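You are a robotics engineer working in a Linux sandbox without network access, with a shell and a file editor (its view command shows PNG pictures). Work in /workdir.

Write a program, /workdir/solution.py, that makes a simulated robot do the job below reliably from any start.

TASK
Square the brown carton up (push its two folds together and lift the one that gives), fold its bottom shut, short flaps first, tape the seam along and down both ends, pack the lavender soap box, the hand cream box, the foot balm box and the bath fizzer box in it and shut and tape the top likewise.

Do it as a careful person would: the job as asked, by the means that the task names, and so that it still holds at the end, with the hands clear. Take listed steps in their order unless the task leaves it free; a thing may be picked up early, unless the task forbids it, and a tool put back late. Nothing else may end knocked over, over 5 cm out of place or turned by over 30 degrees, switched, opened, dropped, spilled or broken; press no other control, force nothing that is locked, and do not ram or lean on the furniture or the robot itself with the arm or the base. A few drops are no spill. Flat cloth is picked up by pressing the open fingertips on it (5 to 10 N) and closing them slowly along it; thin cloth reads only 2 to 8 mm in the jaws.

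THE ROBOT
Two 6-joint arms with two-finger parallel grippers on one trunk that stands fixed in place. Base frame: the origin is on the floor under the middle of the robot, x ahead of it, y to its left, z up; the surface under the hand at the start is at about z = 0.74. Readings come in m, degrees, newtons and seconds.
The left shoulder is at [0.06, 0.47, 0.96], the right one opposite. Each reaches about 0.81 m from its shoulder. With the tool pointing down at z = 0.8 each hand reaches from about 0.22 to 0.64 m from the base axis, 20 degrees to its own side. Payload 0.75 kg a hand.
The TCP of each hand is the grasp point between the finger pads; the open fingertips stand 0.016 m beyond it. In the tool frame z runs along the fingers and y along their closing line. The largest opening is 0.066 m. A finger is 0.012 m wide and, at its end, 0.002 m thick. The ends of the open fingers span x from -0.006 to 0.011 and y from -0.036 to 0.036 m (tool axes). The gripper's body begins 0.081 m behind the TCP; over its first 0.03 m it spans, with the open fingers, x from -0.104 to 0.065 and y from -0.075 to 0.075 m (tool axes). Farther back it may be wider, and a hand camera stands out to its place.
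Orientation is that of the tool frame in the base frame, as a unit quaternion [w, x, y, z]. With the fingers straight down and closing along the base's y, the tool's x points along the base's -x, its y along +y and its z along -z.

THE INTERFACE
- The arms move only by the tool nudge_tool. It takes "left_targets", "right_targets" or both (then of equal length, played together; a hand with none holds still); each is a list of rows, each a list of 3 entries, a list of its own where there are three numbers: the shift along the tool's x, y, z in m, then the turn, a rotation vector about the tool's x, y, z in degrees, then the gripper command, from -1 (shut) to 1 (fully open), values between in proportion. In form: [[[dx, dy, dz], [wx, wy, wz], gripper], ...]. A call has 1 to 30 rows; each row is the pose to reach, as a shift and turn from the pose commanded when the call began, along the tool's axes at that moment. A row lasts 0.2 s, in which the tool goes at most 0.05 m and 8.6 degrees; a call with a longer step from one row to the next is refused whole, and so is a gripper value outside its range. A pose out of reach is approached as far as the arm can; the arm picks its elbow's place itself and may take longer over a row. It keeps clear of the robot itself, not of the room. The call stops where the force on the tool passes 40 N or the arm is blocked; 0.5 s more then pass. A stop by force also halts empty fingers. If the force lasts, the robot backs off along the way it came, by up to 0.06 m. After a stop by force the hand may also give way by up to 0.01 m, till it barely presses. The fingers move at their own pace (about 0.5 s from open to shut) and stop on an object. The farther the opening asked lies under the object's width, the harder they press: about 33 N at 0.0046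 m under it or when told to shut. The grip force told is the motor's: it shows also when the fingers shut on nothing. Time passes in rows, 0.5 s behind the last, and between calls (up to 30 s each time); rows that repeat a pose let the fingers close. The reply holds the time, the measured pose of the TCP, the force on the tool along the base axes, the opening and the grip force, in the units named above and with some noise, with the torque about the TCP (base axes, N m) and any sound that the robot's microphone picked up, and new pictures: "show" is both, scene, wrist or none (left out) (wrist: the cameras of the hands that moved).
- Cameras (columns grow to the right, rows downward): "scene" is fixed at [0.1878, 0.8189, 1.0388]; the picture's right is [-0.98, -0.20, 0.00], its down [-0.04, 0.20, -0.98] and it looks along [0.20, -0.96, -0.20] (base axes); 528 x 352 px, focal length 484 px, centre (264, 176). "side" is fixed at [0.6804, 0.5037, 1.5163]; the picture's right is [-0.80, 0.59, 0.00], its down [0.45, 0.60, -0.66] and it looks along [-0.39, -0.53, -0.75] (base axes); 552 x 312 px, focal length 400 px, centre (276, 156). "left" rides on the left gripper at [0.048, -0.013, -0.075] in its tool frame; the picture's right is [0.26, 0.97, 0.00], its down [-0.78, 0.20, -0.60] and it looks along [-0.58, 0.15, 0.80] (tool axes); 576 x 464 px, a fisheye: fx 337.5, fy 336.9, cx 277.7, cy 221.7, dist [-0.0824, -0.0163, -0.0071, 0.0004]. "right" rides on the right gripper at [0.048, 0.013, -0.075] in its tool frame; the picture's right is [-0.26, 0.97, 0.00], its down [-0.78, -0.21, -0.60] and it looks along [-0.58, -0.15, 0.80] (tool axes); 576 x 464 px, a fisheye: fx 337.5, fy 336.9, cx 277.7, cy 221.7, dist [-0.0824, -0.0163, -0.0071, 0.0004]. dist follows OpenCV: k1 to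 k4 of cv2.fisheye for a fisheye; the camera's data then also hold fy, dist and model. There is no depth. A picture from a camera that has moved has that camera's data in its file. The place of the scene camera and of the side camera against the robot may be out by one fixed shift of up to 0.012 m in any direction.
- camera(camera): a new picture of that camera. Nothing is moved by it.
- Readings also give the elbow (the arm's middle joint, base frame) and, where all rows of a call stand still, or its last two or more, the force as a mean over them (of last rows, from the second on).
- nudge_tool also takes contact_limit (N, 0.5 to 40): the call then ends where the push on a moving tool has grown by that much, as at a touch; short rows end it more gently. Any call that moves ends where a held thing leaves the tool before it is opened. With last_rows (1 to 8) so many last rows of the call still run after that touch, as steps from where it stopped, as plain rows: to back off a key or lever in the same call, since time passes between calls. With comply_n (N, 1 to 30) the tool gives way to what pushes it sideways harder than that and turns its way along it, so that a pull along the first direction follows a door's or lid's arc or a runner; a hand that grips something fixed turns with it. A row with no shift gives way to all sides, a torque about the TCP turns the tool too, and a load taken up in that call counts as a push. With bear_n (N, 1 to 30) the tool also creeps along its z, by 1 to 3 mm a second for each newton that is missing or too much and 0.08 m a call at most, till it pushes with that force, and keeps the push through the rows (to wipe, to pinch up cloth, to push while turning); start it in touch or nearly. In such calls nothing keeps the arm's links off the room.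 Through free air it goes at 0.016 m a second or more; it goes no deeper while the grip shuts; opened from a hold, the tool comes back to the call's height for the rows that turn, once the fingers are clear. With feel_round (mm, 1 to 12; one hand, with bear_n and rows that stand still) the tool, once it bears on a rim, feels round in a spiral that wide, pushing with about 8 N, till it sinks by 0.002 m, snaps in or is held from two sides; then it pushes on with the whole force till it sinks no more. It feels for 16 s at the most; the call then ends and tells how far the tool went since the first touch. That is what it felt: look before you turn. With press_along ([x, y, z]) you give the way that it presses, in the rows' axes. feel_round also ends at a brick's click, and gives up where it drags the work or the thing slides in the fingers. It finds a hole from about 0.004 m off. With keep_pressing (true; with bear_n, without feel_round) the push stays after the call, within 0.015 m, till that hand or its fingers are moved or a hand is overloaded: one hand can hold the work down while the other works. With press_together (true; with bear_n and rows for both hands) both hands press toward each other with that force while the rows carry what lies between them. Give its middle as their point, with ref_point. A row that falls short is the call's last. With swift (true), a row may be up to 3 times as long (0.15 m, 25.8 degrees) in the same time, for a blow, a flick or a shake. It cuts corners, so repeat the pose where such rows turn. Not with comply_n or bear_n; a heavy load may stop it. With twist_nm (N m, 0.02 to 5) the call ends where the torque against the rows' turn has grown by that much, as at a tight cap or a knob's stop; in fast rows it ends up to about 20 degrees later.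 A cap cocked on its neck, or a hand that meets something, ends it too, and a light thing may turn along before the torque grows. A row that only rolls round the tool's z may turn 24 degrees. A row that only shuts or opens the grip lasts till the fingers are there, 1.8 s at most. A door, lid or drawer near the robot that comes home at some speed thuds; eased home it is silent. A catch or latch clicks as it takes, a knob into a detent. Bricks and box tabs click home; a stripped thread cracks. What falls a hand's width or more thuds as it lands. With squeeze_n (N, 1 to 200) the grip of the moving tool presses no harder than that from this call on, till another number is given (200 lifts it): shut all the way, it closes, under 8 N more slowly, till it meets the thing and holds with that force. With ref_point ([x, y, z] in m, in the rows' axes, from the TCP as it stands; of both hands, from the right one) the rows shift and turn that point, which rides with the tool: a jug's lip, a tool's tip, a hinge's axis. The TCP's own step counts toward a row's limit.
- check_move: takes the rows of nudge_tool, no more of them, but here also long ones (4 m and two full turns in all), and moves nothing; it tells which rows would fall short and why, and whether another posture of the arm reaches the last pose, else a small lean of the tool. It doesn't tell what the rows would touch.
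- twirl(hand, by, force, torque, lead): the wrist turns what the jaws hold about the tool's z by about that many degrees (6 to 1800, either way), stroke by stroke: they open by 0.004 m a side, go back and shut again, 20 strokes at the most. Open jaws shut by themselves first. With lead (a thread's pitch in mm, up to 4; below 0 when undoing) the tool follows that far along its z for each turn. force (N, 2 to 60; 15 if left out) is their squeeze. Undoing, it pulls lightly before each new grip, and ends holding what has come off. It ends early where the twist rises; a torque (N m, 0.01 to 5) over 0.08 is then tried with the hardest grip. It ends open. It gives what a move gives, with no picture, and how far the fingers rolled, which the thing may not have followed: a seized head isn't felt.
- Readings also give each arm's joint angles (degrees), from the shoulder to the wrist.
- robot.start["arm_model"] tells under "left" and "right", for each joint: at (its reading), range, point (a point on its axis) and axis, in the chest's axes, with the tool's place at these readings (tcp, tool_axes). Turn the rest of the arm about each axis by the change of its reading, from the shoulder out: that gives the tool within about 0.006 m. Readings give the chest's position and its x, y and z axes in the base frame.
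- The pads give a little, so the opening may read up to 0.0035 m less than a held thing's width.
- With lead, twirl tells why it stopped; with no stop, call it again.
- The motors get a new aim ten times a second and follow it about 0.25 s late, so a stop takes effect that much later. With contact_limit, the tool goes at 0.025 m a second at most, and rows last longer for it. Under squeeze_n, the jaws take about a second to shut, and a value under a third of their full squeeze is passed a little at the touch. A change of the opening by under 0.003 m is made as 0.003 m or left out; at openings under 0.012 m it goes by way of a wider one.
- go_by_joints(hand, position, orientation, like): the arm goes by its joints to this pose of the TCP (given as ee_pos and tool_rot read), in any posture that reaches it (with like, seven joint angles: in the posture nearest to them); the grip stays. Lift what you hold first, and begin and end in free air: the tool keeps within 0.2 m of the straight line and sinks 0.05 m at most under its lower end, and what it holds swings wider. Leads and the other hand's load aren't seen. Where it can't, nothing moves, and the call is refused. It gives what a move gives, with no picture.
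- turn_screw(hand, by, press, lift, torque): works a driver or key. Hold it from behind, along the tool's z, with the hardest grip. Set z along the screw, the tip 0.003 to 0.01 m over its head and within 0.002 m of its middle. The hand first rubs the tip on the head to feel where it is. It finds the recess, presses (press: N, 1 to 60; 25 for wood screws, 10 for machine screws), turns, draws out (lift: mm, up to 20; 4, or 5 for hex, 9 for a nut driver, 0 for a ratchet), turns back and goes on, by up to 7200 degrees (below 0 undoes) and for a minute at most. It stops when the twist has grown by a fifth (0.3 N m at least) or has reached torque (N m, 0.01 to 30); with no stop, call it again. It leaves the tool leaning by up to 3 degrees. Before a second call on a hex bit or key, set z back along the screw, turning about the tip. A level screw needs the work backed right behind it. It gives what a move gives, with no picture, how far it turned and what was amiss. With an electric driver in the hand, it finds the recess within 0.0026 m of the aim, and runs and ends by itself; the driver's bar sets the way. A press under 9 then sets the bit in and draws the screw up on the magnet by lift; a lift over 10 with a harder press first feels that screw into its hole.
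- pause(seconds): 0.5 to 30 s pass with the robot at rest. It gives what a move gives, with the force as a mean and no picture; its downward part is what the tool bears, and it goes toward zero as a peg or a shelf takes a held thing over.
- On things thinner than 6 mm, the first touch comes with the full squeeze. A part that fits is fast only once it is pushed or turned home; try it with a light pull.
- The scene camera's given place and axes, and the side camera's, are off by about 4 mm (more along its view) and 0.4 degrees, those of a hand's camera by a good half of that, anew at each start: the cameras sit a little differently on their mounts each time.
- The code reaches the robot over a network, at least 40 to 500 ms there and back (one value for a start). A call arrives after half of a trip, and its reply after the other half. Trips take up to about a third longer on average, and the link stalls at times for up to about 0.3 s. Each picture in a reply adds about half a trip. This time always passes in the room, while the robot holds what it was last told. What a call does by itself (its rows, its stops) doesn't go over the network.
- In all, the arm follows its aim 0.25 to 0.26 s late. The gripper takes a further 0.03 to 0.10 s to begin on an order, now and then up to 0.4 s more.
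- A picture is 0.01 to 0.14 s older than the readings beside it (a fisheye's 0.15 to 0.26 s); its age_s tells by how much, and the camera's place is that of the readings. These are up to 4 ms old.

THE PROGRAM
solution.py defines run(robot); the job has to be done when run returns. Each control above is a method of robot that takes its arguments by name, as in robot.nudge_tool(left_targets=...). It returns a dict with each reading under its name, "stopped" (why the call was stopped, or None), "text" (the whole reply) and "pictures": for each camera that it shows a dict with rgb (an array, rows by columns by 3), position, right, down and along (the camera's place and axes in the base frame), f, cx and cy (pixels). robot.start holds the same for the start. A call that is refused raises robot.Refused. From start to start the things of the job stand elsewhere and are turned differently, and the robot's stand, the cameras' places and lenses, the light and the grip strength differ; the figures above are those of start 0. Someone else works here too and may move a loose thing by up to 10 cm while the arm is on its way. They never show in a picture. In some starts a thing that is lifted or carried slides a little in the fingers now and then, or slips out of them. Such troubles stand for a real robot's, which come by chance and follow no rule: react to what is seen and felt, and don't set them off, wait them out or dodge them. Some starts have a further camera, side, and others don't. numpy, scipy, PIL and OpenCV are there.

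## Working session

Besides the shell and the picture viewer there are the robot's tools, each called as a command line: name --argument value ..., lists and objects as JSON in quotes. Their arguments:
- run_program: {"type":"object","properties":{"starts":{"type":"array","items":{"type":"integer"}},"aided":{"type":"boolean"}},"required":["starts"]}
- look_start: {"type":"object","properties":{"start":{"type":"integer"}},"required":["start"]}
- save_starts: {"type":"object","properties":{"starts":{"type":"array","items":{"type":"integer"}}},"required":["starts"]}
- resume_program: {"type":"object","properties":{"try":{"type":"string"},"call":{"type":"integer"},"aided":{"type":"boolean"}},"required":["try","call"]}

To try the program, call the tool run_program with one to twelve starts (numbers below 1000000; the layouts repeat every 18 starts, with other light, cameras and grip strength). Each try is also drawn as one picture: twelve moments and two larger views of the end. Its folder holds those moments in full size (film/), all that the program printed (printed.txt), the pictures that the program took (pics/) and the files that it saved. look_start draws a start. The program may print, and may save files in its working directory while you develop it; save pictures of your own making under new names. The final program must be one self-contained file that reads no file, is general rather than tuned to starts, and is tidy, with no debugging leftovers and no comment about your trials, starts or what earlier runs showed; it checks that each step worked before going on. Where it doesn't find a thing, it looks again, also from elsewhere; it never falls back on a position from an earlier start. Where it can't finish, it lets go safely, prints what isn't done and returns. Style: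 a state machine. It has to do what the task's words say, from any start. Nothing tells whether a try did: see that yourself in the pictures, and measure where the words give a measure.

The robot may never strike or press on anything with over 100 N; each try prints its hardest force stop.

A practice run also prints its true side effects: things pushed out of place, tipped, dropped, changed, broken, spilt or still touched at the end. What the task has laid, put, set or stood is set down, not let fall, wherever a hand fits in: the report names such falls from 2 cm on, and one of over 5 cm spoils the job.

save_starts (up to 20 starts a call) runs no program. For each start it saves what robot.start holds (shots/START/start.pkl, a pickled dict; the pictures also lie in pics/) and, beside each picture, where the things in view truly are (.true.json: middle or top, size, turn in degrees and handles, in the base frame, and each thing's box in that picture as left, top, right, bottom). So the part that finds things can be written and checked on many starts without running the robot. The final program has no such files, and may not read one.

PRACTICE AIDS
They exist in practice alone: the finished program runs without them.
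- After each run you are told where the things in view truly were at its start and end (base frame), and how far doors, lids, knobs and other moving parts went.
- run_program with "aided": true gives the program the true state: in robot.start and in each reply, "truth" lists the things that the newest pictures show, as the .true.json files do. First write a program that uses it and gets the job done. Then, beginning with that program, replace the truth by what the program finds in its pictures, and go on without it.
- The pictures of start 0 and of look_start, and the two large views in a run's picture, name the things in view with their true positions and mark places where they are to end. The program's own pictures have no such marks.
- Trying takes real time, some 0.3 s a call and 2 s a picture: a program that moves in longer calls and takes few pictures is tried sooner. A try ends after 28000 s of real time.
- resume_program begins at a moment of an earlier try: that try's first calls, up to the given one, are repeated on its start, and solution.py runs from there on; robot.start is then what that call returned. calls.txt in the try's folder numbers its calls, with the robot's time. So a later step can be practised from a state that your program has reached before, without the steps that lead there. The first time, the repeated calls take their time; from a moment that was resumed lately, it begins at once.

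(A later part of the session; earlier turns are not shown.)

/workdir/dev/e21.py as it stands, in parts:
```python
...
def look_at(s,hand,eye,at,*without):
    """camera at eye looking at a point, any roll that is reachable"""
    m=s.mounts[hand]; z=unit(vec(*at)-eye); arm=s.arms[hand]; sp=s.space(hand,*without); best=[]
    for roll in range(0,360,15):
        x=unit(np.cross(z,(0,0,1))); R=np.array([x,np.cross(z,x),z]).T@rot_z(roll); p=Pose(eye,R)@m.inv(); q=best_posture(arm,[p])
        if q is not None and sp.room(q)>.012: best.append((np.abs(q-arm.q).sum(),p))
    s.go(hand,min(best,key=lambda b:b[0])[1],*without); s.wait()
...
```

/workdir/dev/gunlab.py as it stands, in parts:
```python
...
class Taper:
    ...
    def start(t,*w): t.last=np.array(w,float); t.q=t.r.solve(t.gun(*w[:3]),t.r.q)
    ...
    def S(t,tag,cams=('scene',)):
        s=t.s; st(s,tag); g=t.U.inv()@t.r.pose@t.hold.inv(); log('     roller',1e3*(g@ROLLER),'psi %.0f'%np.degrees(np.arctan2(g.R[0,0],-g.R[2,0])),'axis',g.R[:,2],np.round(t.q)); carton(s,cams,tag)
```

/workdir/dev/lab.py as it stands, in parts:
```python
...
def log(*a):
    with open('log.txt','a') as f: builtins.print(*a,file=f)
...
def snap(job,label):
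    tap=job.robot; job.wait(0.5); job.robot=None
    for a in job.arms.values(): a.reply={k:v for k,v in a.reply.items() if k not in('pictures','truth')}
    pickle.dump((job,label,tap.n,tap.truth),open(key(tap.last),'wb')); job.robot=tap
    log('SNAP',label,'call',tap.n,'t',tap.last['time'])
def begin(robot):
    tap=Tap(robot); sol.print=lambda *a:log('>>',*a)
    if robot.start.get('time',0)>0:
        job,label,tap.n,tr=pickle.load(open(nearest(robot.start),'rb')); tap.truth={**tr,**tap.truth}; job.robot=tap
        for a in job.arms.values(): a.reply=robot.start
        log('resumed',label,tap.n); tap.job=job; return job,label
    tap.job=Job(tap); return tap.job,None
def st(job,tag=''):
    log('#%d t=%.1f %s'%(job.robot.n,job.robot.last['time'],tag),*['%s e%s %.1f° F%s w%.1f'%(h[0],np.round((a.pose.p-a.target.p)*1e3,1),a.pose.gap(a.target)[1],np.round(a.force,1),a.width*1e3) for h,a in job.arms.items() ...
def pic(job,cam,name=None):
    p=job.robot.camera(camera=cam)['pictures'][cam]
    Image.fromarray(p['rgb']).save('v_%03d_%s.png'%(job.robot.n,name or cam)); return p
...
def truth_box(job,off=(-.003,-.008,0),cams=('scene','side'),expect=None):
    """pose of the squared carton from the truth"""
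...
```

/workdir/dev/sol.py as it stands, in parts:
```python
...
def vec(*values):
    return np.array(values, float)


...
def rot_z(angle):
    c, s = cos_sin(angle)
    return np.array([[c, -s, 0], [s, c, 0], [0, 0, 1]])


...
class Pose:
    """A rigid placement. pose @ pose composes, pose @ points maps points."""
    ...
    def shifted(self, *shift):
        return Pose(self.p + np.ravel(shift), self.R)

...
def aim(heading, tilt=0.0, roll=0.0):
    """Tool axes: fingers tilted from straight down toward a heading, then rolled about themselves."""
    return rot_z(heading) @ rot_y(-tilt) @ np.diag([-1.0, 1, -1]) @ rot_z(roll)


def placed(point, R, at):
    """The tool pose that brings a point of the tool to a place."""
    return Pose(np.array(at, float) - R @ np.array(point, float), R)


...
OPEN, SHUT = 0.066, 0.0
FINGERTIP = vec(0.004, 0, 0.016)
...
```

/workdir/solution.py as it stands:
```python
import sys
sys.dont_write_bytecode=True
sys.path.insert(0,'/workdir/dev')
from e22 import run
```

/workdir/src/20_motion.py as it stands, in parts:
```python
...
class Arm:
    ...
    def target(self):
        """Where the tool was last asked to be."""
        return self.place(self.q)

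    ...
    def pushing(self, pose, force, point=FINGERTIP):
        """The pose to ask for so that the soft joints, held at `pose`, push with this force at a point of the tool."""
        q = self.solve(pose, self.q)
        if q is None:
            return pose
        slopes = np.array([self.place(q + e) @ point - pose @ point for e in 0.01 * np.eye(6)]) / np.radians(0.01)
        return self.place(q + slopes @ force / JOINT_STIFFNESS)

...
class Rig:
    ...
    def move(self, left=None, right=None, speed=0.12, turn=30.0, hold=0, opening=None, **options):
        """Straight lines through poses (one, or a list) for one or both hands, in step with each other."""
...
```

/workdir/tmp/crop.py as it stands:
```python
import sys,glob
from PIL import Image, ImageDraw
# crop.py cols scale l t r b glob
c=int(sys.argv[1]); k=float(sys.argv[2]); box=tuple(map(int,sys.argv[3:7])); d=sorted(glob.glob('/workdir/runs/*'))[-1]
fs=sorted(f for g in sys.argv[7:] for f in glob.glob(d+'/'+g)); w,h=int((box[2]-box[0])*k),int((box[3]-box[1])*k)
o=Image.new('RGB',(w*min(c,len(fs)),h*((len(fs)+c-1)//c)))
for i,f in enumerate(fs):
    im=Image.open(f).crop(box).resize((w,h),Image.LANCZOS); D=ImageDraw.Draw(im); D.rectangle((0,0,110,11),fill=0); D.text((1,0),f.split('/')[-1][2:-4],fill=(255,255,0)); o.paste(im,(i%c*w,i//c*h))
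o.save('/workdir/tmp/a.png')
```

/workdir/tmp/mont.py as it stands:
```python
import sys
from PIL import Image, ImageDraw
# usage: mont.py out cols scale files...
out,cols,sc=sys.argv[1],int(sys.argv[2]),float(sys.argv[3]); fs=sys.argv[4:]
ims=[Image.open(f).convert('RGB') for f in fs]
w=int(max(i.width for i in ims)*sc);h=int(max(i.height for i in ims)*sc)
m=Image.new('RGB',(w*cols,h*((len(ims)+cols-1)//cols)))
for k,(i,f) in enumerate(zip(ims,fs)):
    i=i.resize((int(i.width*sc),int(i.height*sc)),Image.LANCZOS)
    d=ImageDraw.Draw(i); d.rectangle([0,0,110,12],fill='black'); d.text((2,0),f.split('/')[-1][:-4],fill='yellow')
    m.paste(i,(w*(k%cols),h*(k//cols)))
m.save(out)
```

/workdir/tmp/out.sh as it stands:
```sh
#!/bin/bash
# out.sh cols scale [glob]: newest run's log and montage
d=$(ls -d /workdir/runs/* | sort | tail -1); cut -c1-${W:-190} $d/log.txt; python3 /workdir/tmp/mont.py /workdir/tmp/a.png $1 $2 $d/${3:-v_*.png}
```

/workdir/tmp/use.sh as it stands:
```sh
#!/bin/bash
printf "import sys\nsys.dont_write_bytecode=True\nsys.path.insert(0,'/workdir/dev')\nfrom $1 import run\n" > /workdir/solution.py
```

View /workdir/tmp/a.png

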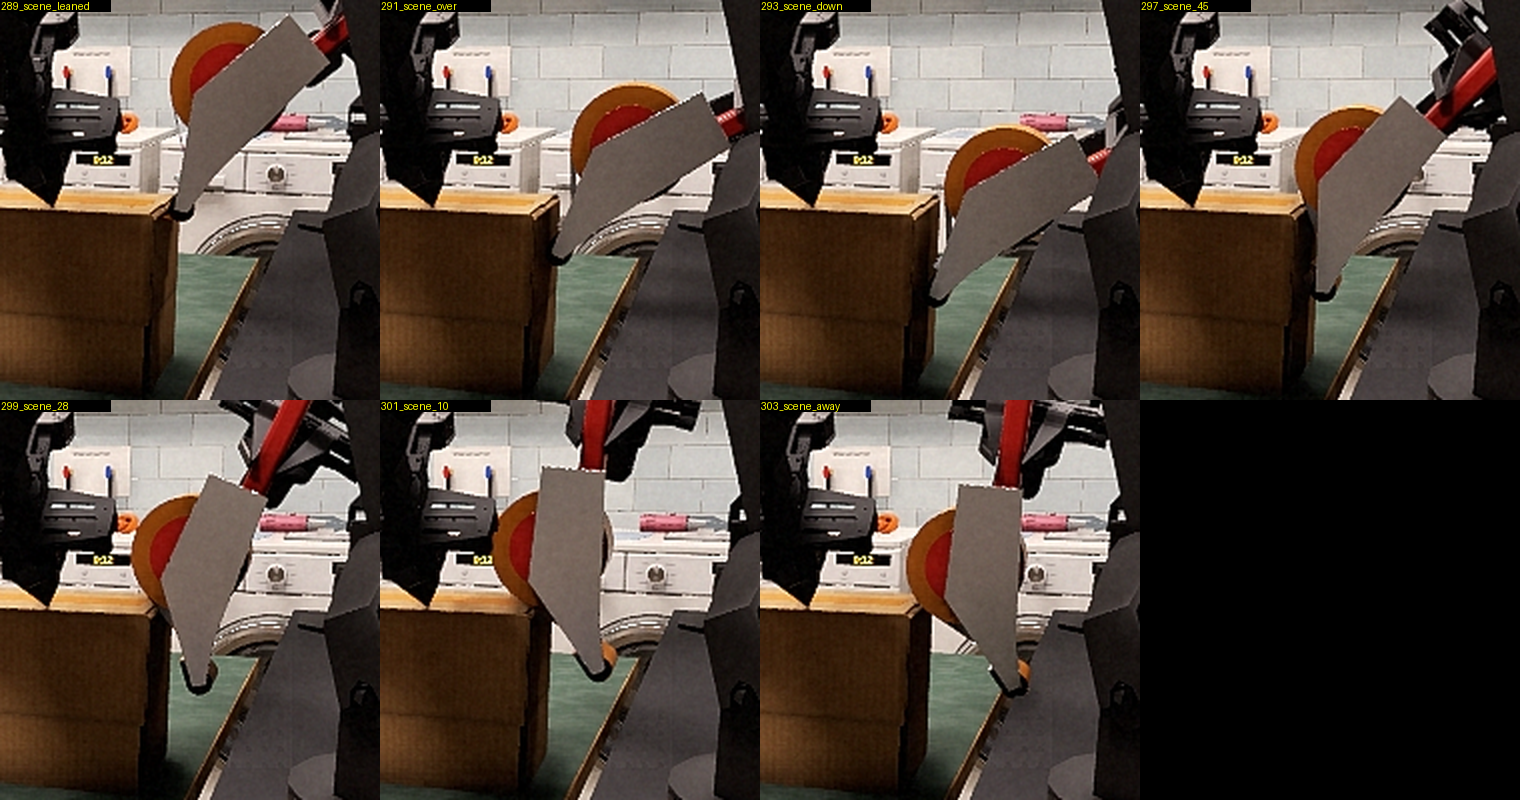

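```bash
cd /workdir
cat > dev/e23.py <<'E'
from gunlab import *
from e21 import look_at
def run(robot):
    s,label=begin(robot); U=Pose((.365,-.047-.003,.9115),rot_z(-178.9)); t=Taper(s,U); t.start(.1155,-.06,-65,-4,-1)
    for psi in (-50,-45,-40,-35,-30):
        t.run((.1155+max(0,psi+45)*.0004,-.06,psi,-3,0),hold=0); log(psi); st(s)
    t.run((.17,-.06,-30,0,0),(.17,.05,-20,0,0),speed=.06); s.move(right=s.right.target.shifted(.05,-.22,0))
    s.move(left=s.left.target.shifted(0,.03,.1),opening=OPEN); truth_box(s); snap(s,'taped')
    look_at(s,'left',vec(.19,.03,.99),(.265,-.05,.89)); pic(s,'left')
    look_at(s,'left',vec(.56,.10,.97),(.47,-.05,.89)); pic(s,'left')
    look_at(s,'left',vec(.37,.03,1.1),(.37,-.05,.91)); pic(s,'left')
E
python3 dev/fake.py e23 571.9; tmp/use.sh e23
```

```text
dry run ok, 32 s
```

resume_program --try "036_start1" --call 295 --aided true

```text
start 1: the program ran to its end; ended at 613 s after 21 calls; force stops 0; side effects: care gun is still touched; picture: runs/037_start1/film.png
truly, at the start (base frame, m): brown carton middle [0.446, -0.038, 0.742], turned -105.0 degrees; lavender soap box middle [0.355, 0.338, 0.759], turned -62.0 degrees; brown carton inside top [0.403, -0.027, 0.813], turned -105.0 degrees; hand cream box middle [0.432, 0.373, 0.761], turned -62.0 degrees; foot balm box middle [0.416, 0.214, 0.758], turned -62.0 degrees; bath fizzer box middle [0.494, 0.247, 0.769], turned -62.0 degrees; brown carton left bottom flap middle [0.374, 0.012, 0.748], turned to 0.0 degrees (shut 90.0, open 0.0); brown carton front bottom flap middle [0.362, -0.016, 0.742], turned to 0.0 degrees (shut 90.0, open 0.0); brown carton left wall middle [0.454, -0.009, 0.748], turned to 2.0 degrees (shut 90.0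, open 0.0); brown carton back bottom flap middle [0.327, -0.152, 0.751], turned to 0.0 degrees (shut 90.0, open 0.0); brown carton back wall middle [0.41, -0.174, 0.751], turned to 178.0 degrees (shut 90.0, open 0.0); brown carton right bottom flap middle [0.323, -0.182, 0.744], turned to -0.0 degrees (shut 90.0, open 0.0); brown carton left top flap middle [0.533, -0.03, 0.748], turned to 0.0 degrees (shut 90.0, open 0.0); brown carton front top flap middle [0.529, -0.06, 0.742], turned to 0.0 degrees (shut 90.0, open 0.0); brown carton right wall middle [0.402, -0.203, 0.744], turned to 2.0 degrees (shut 90.0, open 0.0); brown carton back top flap middle [0.494, -0.196, 0.751], turned to 0.0 degrees (shut 90.0, open 0.0)
truly, at the end (base frame, m): brown carton middle [0.353, 0.037, 0.861], turned -176.0 degrees; lavender soap box middle [0.355, 0.338, 0.759], turned -62.0 degrees; brown carton inside top [0.358, -0.035, 0.906], turned -176.0 degrees; hand cream box middle [0.432, 0.373, 0.761], turned -62.0 degrees; foot balm box middle [0.416, 0.214, 0.758], turned -62.0 degrees; bath fizzer box middle [0.494, 0.247, 0.769], turned -62.0 degrees; tape gun middle [0.245, -0.276, 1.103], turned 25.0 degrees; brown carton front bottom flap middle [0.356, 0.001, 0.912], turned to 90.6 degrees (shut 90.0, open 0.0); brown carton left bottom flap middle [0.423, -0.03, 0.905], turned to 95.9 degrees (shut 90.0, open 0.0); brown carton back bottom flap middle [0.358, -0.071, 0.912], turned to 90.7 degrees (shut 90.0, open 0.0); brown carton right bottom flap middle [0.291, -0.04, 0.903], turned to 98.6 degrees (shut 90.0, open 0.0); brown carton left wall middle [0.459, -0.028, 0.861], turned to 88.8 degrees (shut 90.0, open 0.0); brown carton back wall middle [0.361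, -0.107, 0.861], turned to 91.2 degrees (shut 90.0, open 0.0); brown carton right wall middle [0.255, -0.043, 0.861], turned to 88.8 degrees (shut 90.0, open 0.0); brown carton front top flap middle [0.353, 0.036, 0.775], turned to 1.6 degrees (shut 90.0, open 0.0); brown carton left top flap middle [0.459, -0.028, 0.779], turned to -0.0 degrees (shut 90.0, open 0.0)
truly, parts that move: brown carton left bottom flap turns from 90 (shut) to 0 (open) degrees: 0 at the start, 0 to 95.9 on the way, 95.9 at the end; brown carton front bottom flap turns from 90 (shut) to 0 (open) degrees: 0 at the start, 0 to 90.6 on the way, 90.6 at the end; brown carton left wall turns from 90 (shut) to 0 (open) degrees: 2 at the start, 2 to 88.8 on the way, 88.8 at the end; brown carton back bottom flap turns from 90 (shut) to 0 (open) degrees: 0 at the start, 0 to 90.7 on the way, 90.7 at the end; brown carton back wall turns from 90 (shut) to 0 (open) degrees: 178 at the start, 91.2 to 178 on the way, 91.2 at the end; brown carton right bottom flap turns from 90 (shut) to 0 (open) degrees: -0 at the start, -0 to 98.6 on the way, 98.6 at the end; brown carton left top flap turns from 90 (shut) to 0 (open) degrees: 0 at the start, 0 to 0 on the way, -0 at the end; brown carton front top flap turns from 90 (shut) to 0 (open) degrees: 0 at the start, 0 to 2.4 on the way, 1.6 at the end
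```

```bash
cd /workdir && W=170 tmp/out.sh 3 1 'v_*left.png'
```

```text
resumed down 295
   ! 296 heard: snap
-50
#296 t=574.2  l e[ 2.1 -3.7 23.6] 2.9° F[-1.5  1.6  8.2] w0.0 r e[ -0.5  -4.7 -11.1] 1.4° F[-0.3  1.6 -8.9] w22.0
-45
#297 t=575.6  l e[ 2.2 -3.7 23.5] 3.0° F[-0.9  0.4  6.5] w0.0 r e[ -5.   -1.7 -11.1] 1.8° F[-3.1  1.1 -7.7] w22.0
-40
#298 t=577.0  l e[ 2.2 -3.7 23.5] 3.0° F[-1.4  0.1  7.3] w0.0 r e[ -9.1  -1.4 -10.7] 1.7° F[-3.4  2.5 -5.5] w22.2
-35
#299 t=578.5  l e[ 4.8 -2.  23.7] 2.9° F[0.  0.1 6.6] w0.0 r e[-13.9   0.3  -9.1] 2.1° F[-5.8  1.7 -3.9] w22.2
-30
#300 t=579.9  l e[ 4.9 -2.  23.7] 2.9° F[-0.5  0.3  7.4] w0.0 r e[-14.1   1.   -2.8] 1.9° F[-6.8 -3.3 -1.5] w22.2
   box#305 [ 0.354 -0.043  0.861] yaw -176.3 up [-0.003  0.003 -1.   ] rms 1.1 bbf=90 bw=91 fbf=90 ftf=1 ltf=0 lw=88 rbf=98 rtf=0 rw=88
SNAP taped call 306 t 590.9
```

View /workdir/tmp/a.png

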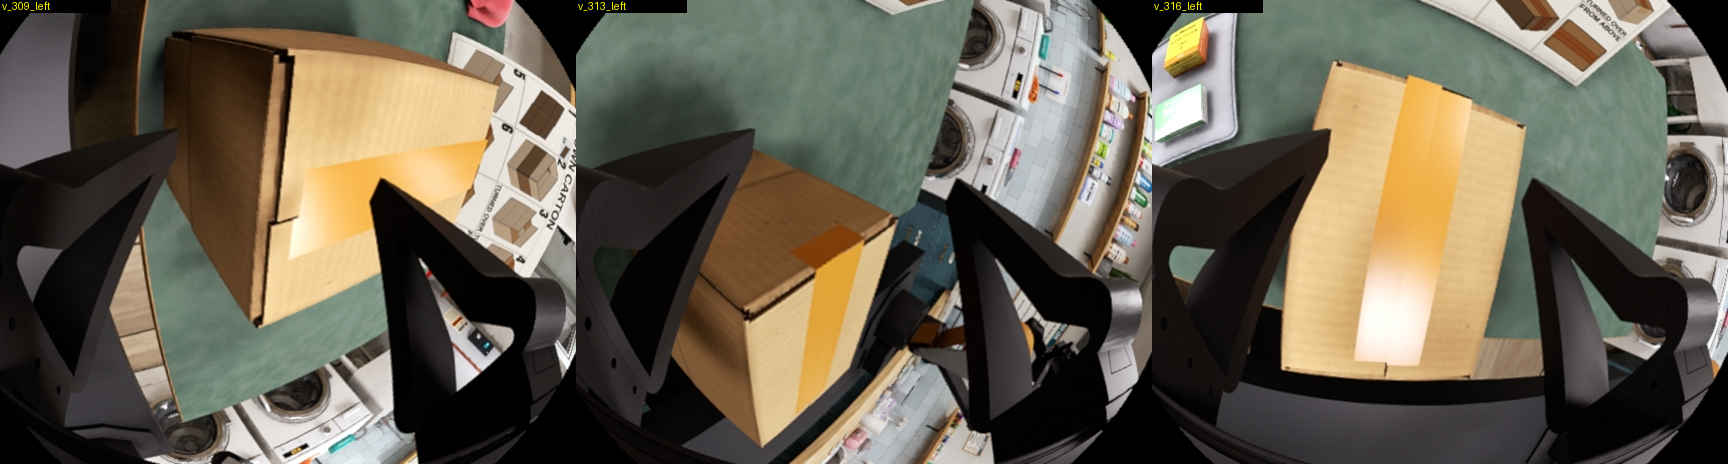

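```bash
cd /workdir
cat > dev/e24.py <<'E'
from gunlab import *
from e21 import look_at
def run(robot):
    s,label=begin(robot); U=Pose((.365,-.047-.003,.9115),rot_z(-178.9)); t=Taper(s,U); t.start(.1,.0155,-8,0,-4)
    L=lambda x,y,z,f=0:s.left.pushing(placed(FINGERTIP,aim(-90,45,0),U@vec(x,y,.007+z)),vec(0,0,-f))
    s.move(left=[L(0,-.058,.02),L(-.02,0,.02)],speed=.06); s.move(left=L(-.02,0,0,27),speed=.04,hold=1); st(s,'held')
    t.run((.085,.0155,-30,-2,-6),(.085,.0155,-45,-3,-6)); t.S('leaned')
    for x,z,psi,fx,fz in ((.1035,.0155,-45,-3,-7),(.112,.012,-55,-5,-7),(.1155,.0035,-70,-8,-4),(.1155,-.015,-85,-9,-2),(.1155,-.04,-85,-9,-2),(.1155,-.07,-85,-9,-2)):
        t.run((x,z,psi,fx,fz),speed=.02); t.S('x%dz%d'%(x*1e3,z*1e3))
    snap(s,'down')
    for psi in (-70,-60,-50,-40,-30):
        t.run((.1155+max(0,psi+45)*.0006,-.07,psi,-3,0),hold=0); log(psi)
    t.run((.19,-.07,-30,0,0),(.19,.05,-20,0,0),speed=.06); s.move(right=s.right.target.shifted(.05,-.22,0))
    s.move(left=s.left.target.shifted(0,.03,.12),opening=OPEN); truth_box(s); snap(s,'taped')
    look_at(s,'left',vec(.19,.03,.99),(.265,-.05,.89)); pic(s,'left')
E
python3 dev/fake.py e24 557.1; grep roller /tmp/fake/log.txt; tmp/use.sh e24
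```

```text
dry run ok, 46 s
     roller [76.806  8.699 11.846] psi -45 axis [ 0.005  1.    -0.011] [ 77. -17. 129.  54.  -6.  79.]
     roller [97.545  9.236  8.921] psi -45 axis [-0.006  0.999 -0.032] [ 80. -19. 131.  55.  -9.  80.]
     roller [99.587 13.643  1.942] psi -55 axis [ 0.017  1.    -0.007] [ 91. -15. 136.  56. -26.  75.]
     roller [92.478 16.625  4.516] psi -71 axis [0.074 0.997 0.019] [103.  -2. 138.  56. -49.  72.]
     roller [ 90.253  20.478 -12.514] psi -85 axis [0.102 0.995 0.008] [109.  17. 139.  51. -71.  76.]
     roller [ 89.413  21.644 -37.483] psi -85 axis [0.087 0.996 0.001] [108.  23. 140.  48. -75.  81.]
     roller [ 89.532  19.955 -66.137] psi -85 axis [ 0.084  0.996 -0.007] [108.  30. 139.  46. -79.  86.]
```

resume_program --try "035_start1" --call 287 --aided true

```text
start 1: the program ran to its end; ended at 610 s after 31 calls; force stops 0; side effects: care gun is still touched; picture: runs/038_start1/film.png
truly, at the start (base frame, m): brown carton middle [0.446, -0.038, 0.742], turned -105.0 degrees; lavender soap box middle [0.355, 0.338, 0.759], turned -62.0 degrees; brown carton inside top [0.403, -0.027, 0.813], turned -105.0 degrees; hand cream box middle [0.432, 0.373, 0.761], turned -62.0 degrees; foot balm box middle [0.416, 0.214, 0.758], turned -62.0 degrees; bath fizzer box middle [0.494, 0.247, 0.769], turned -62.0 degrees; brown carton left bottom flap middle [0.374, 0.012, 0.748], turned to 0.0 degrees (shut 90.0, open 0.0); brown carton front bottom flap middle [0.362, -0.016, 0.742], turned to 0.0 degrees (shut 90.0, open 0.0); brown carton left wall middle [0.454, -0.009, 0.748], turned to 2.0 degrees (shut 90.0, open 0.0); brown carton back bottom flap middle [0.327, -0.152, 0.751], turned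 to 0.0 degrees (shut 90.0, open 0.0); brown carton back wall middle [0.41, -0.174, 0.751], turned to 178.0 degrees (shut 90.0, open 0.0); brown carton right bottom flap middle [0.323, -0.182, 0.744], turned to -0.0 degrees (shut 90.0, open 0.0); brown carton left top flap middle [0.533, -0.03, 0.748], turned to 0.0 degrees (shut 90.0, open 0.0); brown carton front top flap middle [0.529, -0.06, 0.742], turned to 0.0 degrees (shut 90.0, open 0.0); brown carton right wall middle [0.402, -0.203, 0.744], turned to 2.0 degrees (shut 90.0, open 0.0); brown carton back top flap middle [0.494, -0.196, 0.751], turned to 0.0 degrees (shut 90.0, open 0.0)
truly, at the end (base frame, m): brown carton middle [0.346, 0.05, 0.861], turned -177.0 degrees; lavender soap box middle [0.355, 0.338, 0.759], turned -62.0 degrees; brown carton inside top [0.35, -0.022, 0.906], turned -177.0 degrees; hand cream box middle [0.432, 0.373, 0.761], turned -62.0 degrees; foot balm box middle [0.416, 0.214, 0.758], turned -62.0 degrees; bath fizzer box middle [0.494, 0.247, 0.769], turned -62.0 degrees; tape gun middle [0.156, -0.084, 1.016], turned 6.0 degrees; brown carton right bottom flap middle [0.281, -0.026, 0.899], turned to 104.3 degrees (shut 90.0, open 0.0); brown carton front bottom flap middle [0.348, 0.014, 0.911], turned to 91.6 degrees (shut 90.0, open 0.0); brown carton right wall middle [0.247, -0.027, 0.861], turned to 88.9 degrees (shut 90.0, open 0.0); brown carton back bottom flap middle [0.349, -0.058, 0.911], turned to 91.1 degrees (shut 90.0, open 0.0); brown carton back wall middle [0.351, -0.094, 0.861], turned to 91.1 degrees (shut 90.0, open 0.0); brown carton right top flap middle [0.247, -0.027, 0.779], turned to -0.0 degrees (shut 90.0, open 0.0); brown carton left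 wall middle [0.45, -0.017, 0.861], turned to 88.9 degrees (shut 90.0, open 0.0); brown carton front top flap middle [0.346, 0.049, 0.775], turned to 1.3 degrees (shut 90.0, open 0.0); brown carton back top flap middle [0.351, -0.095, 0.775], turned to -1.5 degrees (shut 90.0, open 0.0)
truly, parts that move: brown carton left bottom flap turns from 90 (shut) to 0 (open) degrees: 0 at the start, 0 to 0 on the way, 0 at the end; brown carton front bottom flap turns from 90 (shut) to 0 (open) degrees: 0 at the start, 0 to 91.7 on the way, 91.6 at the end; brown carton left wall turns from 90 (shut) to 0 (open) degrees: 2 at the start, 2 to 88.9 on the way, 88.9 at the end; brown carton back bottom flap turns from 90 (shut) to 0 (open) degrees: 0 at the start, 0 to 91.1 on the way, 91.1 at the end; brown carton back wall turns from 90 (shut) to 0 (open) degrees: 178 at the start, 91.1 to 178 on the way, 91.1 at the end; brown carton right bottom flap turns from 90 (shut) to 0 (open) degrees: -0 at the start, -0 to 105.3 on the way, 104.3 at the end; brown carton left top flap turns from 90 (shut) to 0 (open) degrees: 0 at the start, 0 to 0 on the way, -0 at the end; brown carton front top flap turns from 90 (shut) to 0 (open) degrees: 0 at the start, -0.2 to 2.3 on the way, 1.3 at the end
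```

```bash
cd /workdir && W=150 tmp/out.sh 3 1 | grep -v "carton#"; python3 tmp/crop.py 4 2 270 40 460 240 'v_*scene_*.png'; python3 - <<'E'
from PIL import Image; import glob
a=Image.open('/workdir/tmp/a.png'); d=sorted(glob.glob('/workdir/runs/*'))[-1]
a.paste(Image.open(glob.glob(d+'/v_*left.png')[0]).crop((100,0,480,400)),(1140,400)); a.save('/workdir/tmp/a.png')
E
```

```text
resumed end 287
   ! 289 heard: rip
#289 t=563.3 held l e[ 12.7 -13.   63.1] 7.4° F[ 1.3  0.3 27.4] w0.0 r e[ 0.  -1.1  0.8] 0.6° F[2.  1.5 1.2] w22.0
   ! 290 heard: rip, rip
#290 t=567.9 leaned l e[ 12.5 -13.3  62.9] 7.6° F[ 0.5  0.1 27.7] w0.0 r e[-3.1  0.6 -1.7] 0.7° F[ 1.   2.1 -1.3] w21.8
     roller [81.292  4.172  8.914] psi -45 axis [-0.008  1.    -0.011] [ 77. -17. 129.  54.  -6.  79.]
   ! 292 heard: rip
#292 t=570.4 x103z15 l e[ 12.5 -13.3  62.9] 7.6° F[ 0.1  0.8 28.1] w0.0 r e[ 2.7 -0.6 -1.6] 2.8° F[1.5 3.7 0.6] w21.8
     roller [88.105 11.028 11.404] psi -47 axis [-0.011  1.    -0.005] [ 80. -19. 131.  55.  -9.  80.]
#294 t=573.0 x112z12 l e[ 12.5 -13.4  62.9] 7.6° F[ 0.3  0.8 28. ] w0.0 r e[ 1.  -1.4 -1.3] 1.8° F[ 0.6 -0.6  1.1] w21.8
     roller [95.525 13.412  7.143] psi -56 axis [ 0.011  1.    -0.003] [ 91. -15. 136.  56. -26.  75.]
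#296 t=575.9 x115z3 l e[ 12.5 -13.4  62.9] 7.6° F[ 0.3  1.5 28.8] w0.0 r e[ 0.4 -1.9 -0.9] 0.7° F[ 0.4  0.1 -0.3] w21.8
     roller [91.993 17.78   5.176] psi -71 axis [0.076 0.997 0.023] [103.  -2. 138.  56. -49.  72.]
#298 t=578.9 x115z-15 l e[ 12.5 -13.4  62.9] 7.5° F[ 0.2  0.8 27. ] w0.0 r e[ 1.1 -0.1  1.9] 3.1° F[-1.3  0.6  2.5] w22.0
     roller [86.356 19.434 -1.269] psi -88 axis [0.097 0.995 0.026] [109.  17. 139.  51. -71.  76.]
   ! 300 heard: rip
#300 t=581.9 x115z-40 l e[ 12.5 -13.4  62.8] 7.5° F[-0.3  0.7 26.4] w0.0 r e[-0.9  2.1  4.5] 5.3° F[-1.2  0.4  4.2] w23.1
     roller [ 86.278  17.852 -16.57 ] psi -90 axis [0.077 0.997 0.032] [108.  23. 140.  48. -75.  81.]
   ! 302 right hand out of reach, approached as far as the arm can: row 3 (row 3: the arm would meet the robot's body; short by 0.005 m and 0.0 degree
#302 t=583.9 x115z-70 l e[ 12.5 -13.4  62.8] 7.5° F[ 0.   0.6 27.6] w0.0 r e[-1.7  2.6 30.6] 5.3° F[-1.3  0.8  2.5] w23.5
     roller [ 86.485  18.142 -19.873] psi -90 axis [0.074 0.997 0.031] [108.  30. 139.  46. -79.  86.]
SNAP down call 304 t 585.7
-70
-60
   ! 307 heard: rip
-50
-40
   ! 309 right hand out of reach, approached as far as the arm can: row 5 (row 5: the arm can't take that pose from this posture; short by 0.006 m and
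-30
   ! 310 right hand out of reach, approached as far as the arm can: row 10 (row 10: joint 4 at its end (1 is at the shoulder); short by 0.007 m and 1.
   ! 311 right hand out of reach, approached as far as the arm can: row 1 (row 1: joint 4 at its end (1 is at the shoulder); short by 0.012 m and 1.0 
   box#314 [ 0.345 -0.03   0.861] yaw -177.5 up [-0.005  0.001 -1.   ] rms 0.9 bbf=91 btf=-1 bw=91 fbf=91 ftf=1 ltf=0 lw=88 rbf=104 rw=88
SNAP taped call 315 t 604.4
   ! 316 left hand out of reach, approached as far as the arm can: row 13 (row 13: the arm would meet the other arm; short by 0.004 m and 0.0 degrees)
```

View /workdir/tmp/a.png

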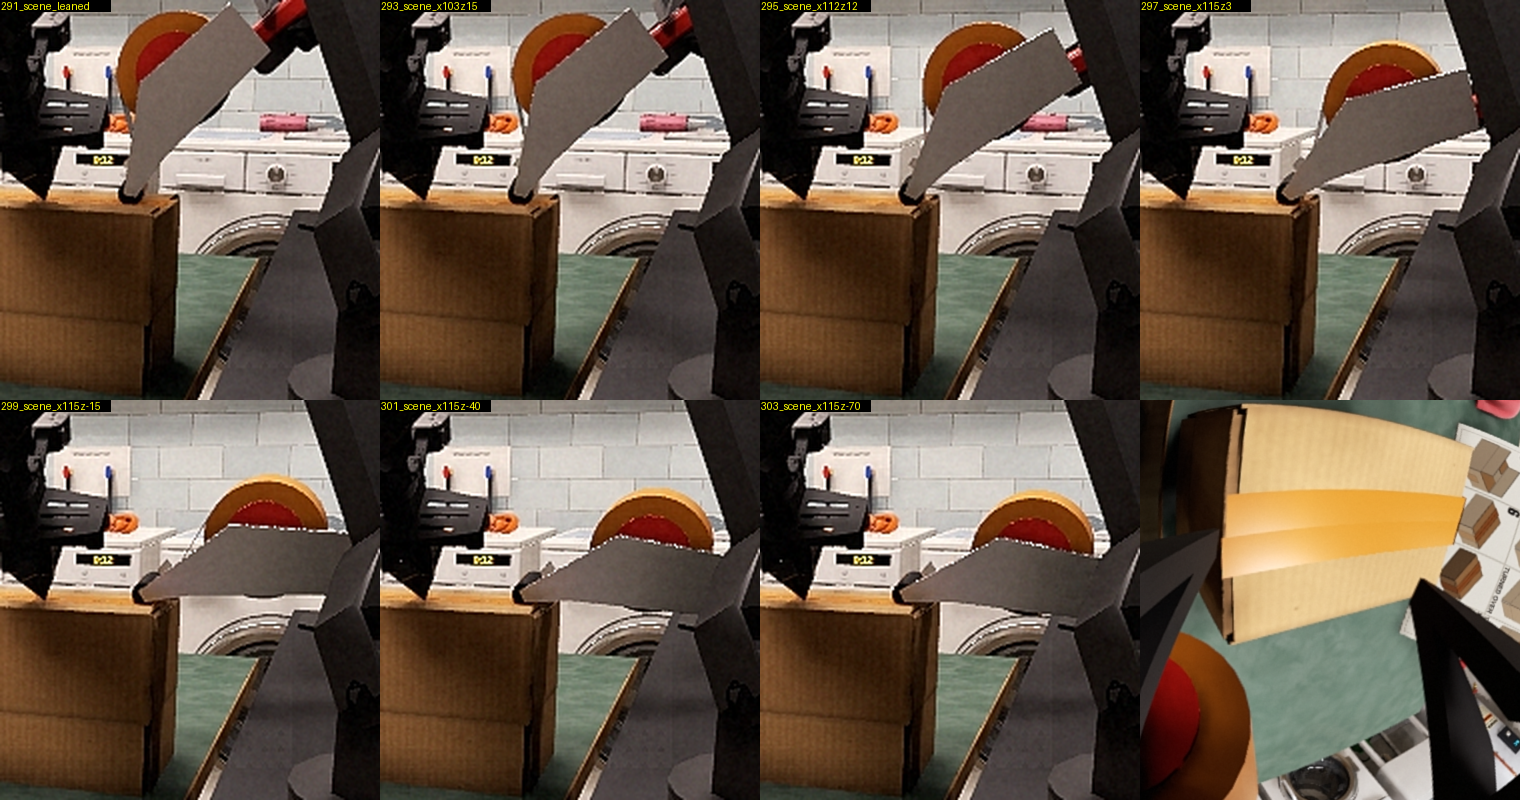

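```bash
cd /workdir && cat > dev/e24.py <<'E'
from gunlab import *
from e21 import look_at
def run(robot):
    s,label=begin(robot); U=Pose((.365,-.047-.003,.9115),rot_z(-178.9)); t=Taper(s,U); t.start(.1,.0155,-8,0,-4)
    L=lambda x,y,z,f=0:s.left.pushing(placed(FINGERTIP,aim(-90,45,0),U@vec(x,y,.007+z)),vec(0,0,-f))
    s.move(left=[L(0,-.058,.02),L(-.02,0,.02)],speed=.06); s.move(left=L(-.02,0,0,20),speed=.04,hold=1); st(s,'held')
    t.run((.128,.0155,-8,2,-3)); t.S('edge')
    t.run((.128,.012,-52,0,0),(.128,.005,-72,0,0)); t.S('leaned')
    for x,z,psi,fx,fz in ((.126,-.018,-72,0,-1),(.1155,-.018,-72,-8,-1),(.1155,-.035,-72,-8,-2),(.1155,-.06,-72,-8,-2)):
        t.run((x,z,psi,fx,fz),speed=.02); t.S('x%dz%d'%(x*1e3,z*1e3))
    snap(s,'down')
    for psi in (-62,-54,-46):
        t.run((.1155,-.06,psi,-5,0),hold=0); log(psi)
    t.run((.15,-.06,-46,0,0)); t.S('off'); t.run((.17,.06,-55,0,0),speed=.06)
    s.move(left=s.left.target.shifted(0,.03,.12),opening=OPEN); truth_box(s); snap(s,'taped')
    look_at(s,'left',vec(.20,.09,.93),(.265,-.05,.89)); pic(s,'left')
E
python3 dev/fake.py e24 557.1; grep roller /tmp/fake/log.txt; cat > tmp/cropl.sh <<'E'
#!/bin/bash
W=150 /workdir/tmp/out.sh 3 1 | grep -v "carton#"; python3 /workdir/tmp/crop.py 4 2 ${1:-270 40 460 240} 'v_*scene_*.png'; python3 - <<'F'
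from PIL import Image; import glob
a=Image.open('/workdir/tmp/a.png'); d=sorted(glob.glob('/workdir/runs/*'))[-1]; fs=sorted(glob.glob(d+'/v_*left.png'))
o=Image.new('RGB',(max(a.width,576*len(fs)),a.height+464*bool(fs))); o.paste(a,(0,0))
for i,f in enumerate(fs): o.paste(Image.open(f),(576*i,a.height))
o.save('/workdir/tmp/a.png')
F
E
chmod +x tmp/cropl.sh
```

```text
     roller [137.742  -1.302  18.148] psi -7 axis [-0.008  1.    -0.015] [ 53.  -8. 107.  56.  37. 104.]
     roller [126.478  -3.607  15.658] psi -73 axis [ 0.003  1.    -0.005] [107.  -0. 138.  57. -53.  71.]
     roller [124.965  -1.839 -12.173] psi -73 axis [0.015 1.    0.001] [106.   4. 139.  55. -56.  76.]
     roller [91.022 13.27  -7.036] psi -74 axis [0.077 0.997 0.01 ] [104.   4. 139.  53. -55.  76.]
     roller [ 91.403  15.439 -29.055] psi -73 axis [0.078 0.997 0.009] [104.   7. 140.  50. -58.  81.]
     roller [ 91.319  16.177 -54.522] psi -73 axis [0.076 0.997 0.006] [104.  13. 141.  47. -62.  86.]
     roller [146.4    -3.836 -48.215] psi -47 axis [-0.029  0.999 -0.044] [ 92. -10. 140.  45. -28.  96.]Traceback (most recent call last):
  File "/workdir/dev/fake.py", line 52, in <module>
    f=Fake(sys.argv[2]); t0=f.r['time']; m.run(f); print('dry run ok, %.0f s'%(f.r['time']-t0))
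                                         ~~~~~^^^
  File "/workdir/dev/e24.py", line 16, in run
    look_at(s,'left',vec(.20,.09,.93),(.265,-.05,.89)); pic(s,'left')
    ~~~~~~~^^^^^^^^^^^^^^^^^^^^^^^^^^^^^^^^^^^^^^^^^^^
  File "/workdir/dev/e21.py", line 9, in look_at
    s.go(hand,min(best,key=lambda b:b[0])[1],*without); s.wait()
    ~~~~^^^^^^^^^^^^^^^^^^^^^^^^^^^^^^^^^^^^^^^^^^^^^^
  File "/workdir/dev/sol.py", line 797, in go
    raise Trouble(f"the {hand} hand finds no way to {np.round(poses[0].p, 3)}")
sol.Trouble: the left hand finds no way to [0.233 0.008 0.91 ]
```

```bash
cd /workdir && sed -i 's/(.126,-.018,-72,0,-1),(.1155,-.018,-72,-8,-1),(.1155,-.035/(.126,-.024,-72,0,-1),(.1155,-.024,-72,-8,-1),(.1155,-.04/; s/vec(.20,.09,.93)/vec(.17,.08,1.0)/; s/t.run((.17,.06,-55,0,0),speed=.06)/t.run((.17,.09,-55,0,0),speed=.06); s.move(right=s.right.target.shifted(0.03,-.08,0))/' dev/e24.py; python3 dev/fake.py e24 557.1; tmp/use.sh e24
```

```text
dry run ok, 40 s
```

resume_program --try "035_start1" --call 287 --aided true

```text
start 1: the program ran to its end; ended at 608 s after 30 calls; force stops 0; side effects: care gun is still touched; picture: runs/039_start1/film.png
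truly, at the start (base frame, m): brown carton middle [0.446, -0.038, 0.742], turned -105.0 degrees; lavender soap box middle [0.355, 0.338, 0.759], turned -62.0 degrees; brown carton inside top [0.403, -0.027, 0.813], turned -105.0 degrees; hand cream box middle [0.432, 0.373, 0.761], turned -62.0 degrees; foot balm box middle [0.416, 0.214, 0.758], turned -62.0 degrees; bath fizzer box middle [0.494, 0.247, 0.769], turned -62.0 degrees; brown carton left bottom flap middle [0.374, 0.012, 0.748], turned to 0.0 degrees (shut 90.0, open 0.0); brown carton front bottom flap middle [0.362, -0.016, 0.742], turned to 0.0 degrees (shut 90.0, open 0.0); brown carton left wall middle [0.454, -0.009, 0.748], turned to 2.0 degrees (shut 90.0, open 0.0); brown carton back bottom flap middle [0.327, -0.152, 0.751], turned to 0.0 degrees (shut 90.0, open 0.0); brown carton back wall middle [0.41, -0.174, 0.751], turned to 178.0 degrees (shut 90.0, open 0.0); brown carton right bottom flap middle [0.323, -0.182, 0.744], turned to -0.0 degrees (shut 90.0, open 0.0); brown carton left top flap middle [0.533, -0.03, 0.748], turned to 0.0 degrees (shut 90.0, open 0.0); brown carton front top flap middle [0.529, -0.06, 0.742], turned to 0.0 degrees (shut 90.0, open 0.0); brown carton right wall middle [0.402, -0.203, 0.744], turned to 2.0 degrees (shut 90.0, open 0.0); brown carton back top flap middle [0.494, -0.196, 0.751], turned to 0.0 degrees (shut 90.0, open 0.0)
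truly, at the end (base frame, m): brown carton middle [0.36, 0.041, 0.861], turned -180.0 degrees; lavender soap box middle [0.355, 0.338, 0.759], turned -62.0 degrees; brown carton inside top [0.361, -0.031, 0.906], turned -180.0 degrees; hand cream box middle [0.432, 0.373, 0.761], turned -62.0 degrees; foot balm box middle [0.416, 0.214, 0.758], turned -62.0 degrees; bath fizzer box middle [0.494, 0.247, 0.769], turned -62.0 degrees; tape gun middle [0.131, -0.173, 1.097], turned 5.0 degrees; brown carton right bottom flap middle [0.293, -0.032, 0.903], turned to 98.5 degrees (shut 90.0, open 0.0); brown carton right wall middle [0.258, -0.032, 0.861], turned to 88.9 degrees (shut 90.0, open 0.0); brown carton front bottom flap middle [0.361, 0.005, 0.912], turned to 91.0 degrees (shut 90.0, open 0.0); brown carton back bottom flap middle [0.358, -0.067, 0.912], turned to 90.6 degrees (shut 90.0, open 0.0); brown carton right top flap middle [0.258, -0.032, 0.779], turned to 0.0 degrees (shut 90.0, open 0.0); brown carton back wall middle [0.359, -0.103, 0.861], turned to 91.1 degrees (shut 90.0, open 0.0); brown carton front top flap middle [0.36, 0.04, 0.775], turned to 1.7 degrees (shut 90.0, open 0.0); brown carton back top flap middle [0.359, -0.103, 0.775], turned to 0.1 degrees (shut 90.0, open 0.0); brown carton left top flap middle [0.461, -0.03, 0.779], turned to -0.0 degrees (shut 90.0, open 0.0)
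truly, parts that move: brown carton left bottom flap turns from 90 (shut) to 0 (open) degrees: 0 at the start, 0 to 0 on the way, 0 at the end; brown carton front bottom flap turns from 90 (shut) to 0 (open) degrees: 0 at the start, 0 to 91 on the way, 91 at the end; brown carton left wall turns from 90 (shut) to 0 (open) degrees: 2 at the start, 2 to 88.9 on the way, 88.9 at the end; brown carton back bottom flap turns from 90 (shut) to 0 (open) degrees: 0 at the start, 0 to 90.7 on the way, 90.6 at the end; brown carton back wall turns from 90 (shut) to 0 (open) degrees: 178 at the start, 91.1 to 178 on the way, 91.1 at the end; brown carton right bottom flap turns from 90 (shut) to 0 (open) degrees: -0 at the start, -0 to 98.6 on the way, 98.5 at the end; brown carton left top flap turns from 90 (shut) to 0 (open) degrees: 0 at the start, 0 to 0 on the way, -0 at the end; brown carton front top flap turns from 90 (shut) to 0 (open) degrees: 0 at the start, 0 to 2.2 on the way, 1.7 at the end
```

```bash
cd /workdir && tmp/cropl.sh
```

```text
resumed end 287
   ! 289 heard: rip
#289 t=562.8 held l e[ 9.7 -7.3 47.1] 5.1° F[ 0.   2.1 18.1] w0.0 r e[ 1.  -1.4  1.3] 0.7° F[2.4 1.3 1.5] w22.0
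#290 t=565.0 edge l e[ 9.7 -7.7 46.9] 5.3° F[-0.7  1.3 17.8] w0.0 r e[  1.6   1.4 -11. ] 1.7° F[ 4.   4.2 -3.6] w21.8
     roller [138.83    0.789   5.69 ] psi -6 axis [-0.008  1.     0.015] [ 53.  -8. 107.  56.  37. 104.]
#293 t=573.2 leaned l e[ 9.7 -8.1 46.9] 5.4° F[-0.7  1.3 18.5] w0.0 r e[ 3.5 -2.8 -6.6] 1.3° F[ 1.3 -2.3 -1.3] w21.8
     roller [125.709  -0.469   4.013] psi -71 axis [ 0.009  1.    -0.003] [107.  -0. 138.  57. -53.  71.]
#295 t=576.3 x126z-24 l e[ 9.7 -8.2 46.9] 5.4° F[-1.1  2.1 18.7] w0.0 r e[ 3.  -2.3 -3.9] 0.9° F[ 0.5  0.7 -1.6] w21.8
     roller [124.248   0.424 -24.97 ] psi -71 axis [ 0.022  1.    -0.001] [106.   5. 139.  54. -57.  77.]
#297 t=578.6 x115z-24 l e[ 9.8 -8.2 46.9] 5.4° F[-0.4  1.5 18. ] w0.0 r e[-7.7  0.1 -6.1] 2.5° F[-4.6  1.5 -5.1] w22.7
     roller [102.705   8.743 -27.899] psi -71 axis [0.063 0.998 0.007] [104.   5. 139.  52. -56.  78.]
#299 t=580.9 x115z-40 l e[ 9.8 -8.2 46.8] 5.4° F[-1.3  1.6 19. ] w0.0 r e[-5.6  0.  -1.3] 2.6° F[-3.6  0.9 -1.1] w22.7
     roller [100.853   9.362 -42.846] psi -71 axis [ 0.064  0.998 -0.006] [104.   8. 140.  50. -58.  82.]
#301 t=583.5 x115z-60 l e[ 9.8 -8.3 46.8] 5.4° F[ 0.1  1.7 18.1] w0.0 r e[-3.3 -0.3 -0.3] 2.1° F[-2.1  0.4 -0.2] w22.9
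     roller [ 97.975  12.301 -61.428] psi -71 axis [ 0.07   0.998 -0.004] [104.  13. 140.  47. -62.  86.]
SNAP down call 303 t 585.3
   ! 304 heard: snap
-62
-54
-46
#307 t=592.9 off l e[ 9.7 -8.4 46.8] 5.4° F[-0.5  1.  18.9] w0.0 r e[  3.1  -1.  -10.1] 1.5° F[ 0.   6.1 -5. ] w22.9
     roller [146.86    0.105 -63.062] psi -46 axis [-0.019  1.    -0.019] [ 92. -10. 140.  45. -28.  96.]
   box#313 [ 0.356 -0.039  0.861] yaw -179.9 up [-0.004  0.002 -1.   ] rms 0.9 bbf=90 btf=0 bw=91 fbf=91 ftf=1 ltf=0 lw=88 rbf=98 rw=88
SNAP taped call 314 t 603.2
```

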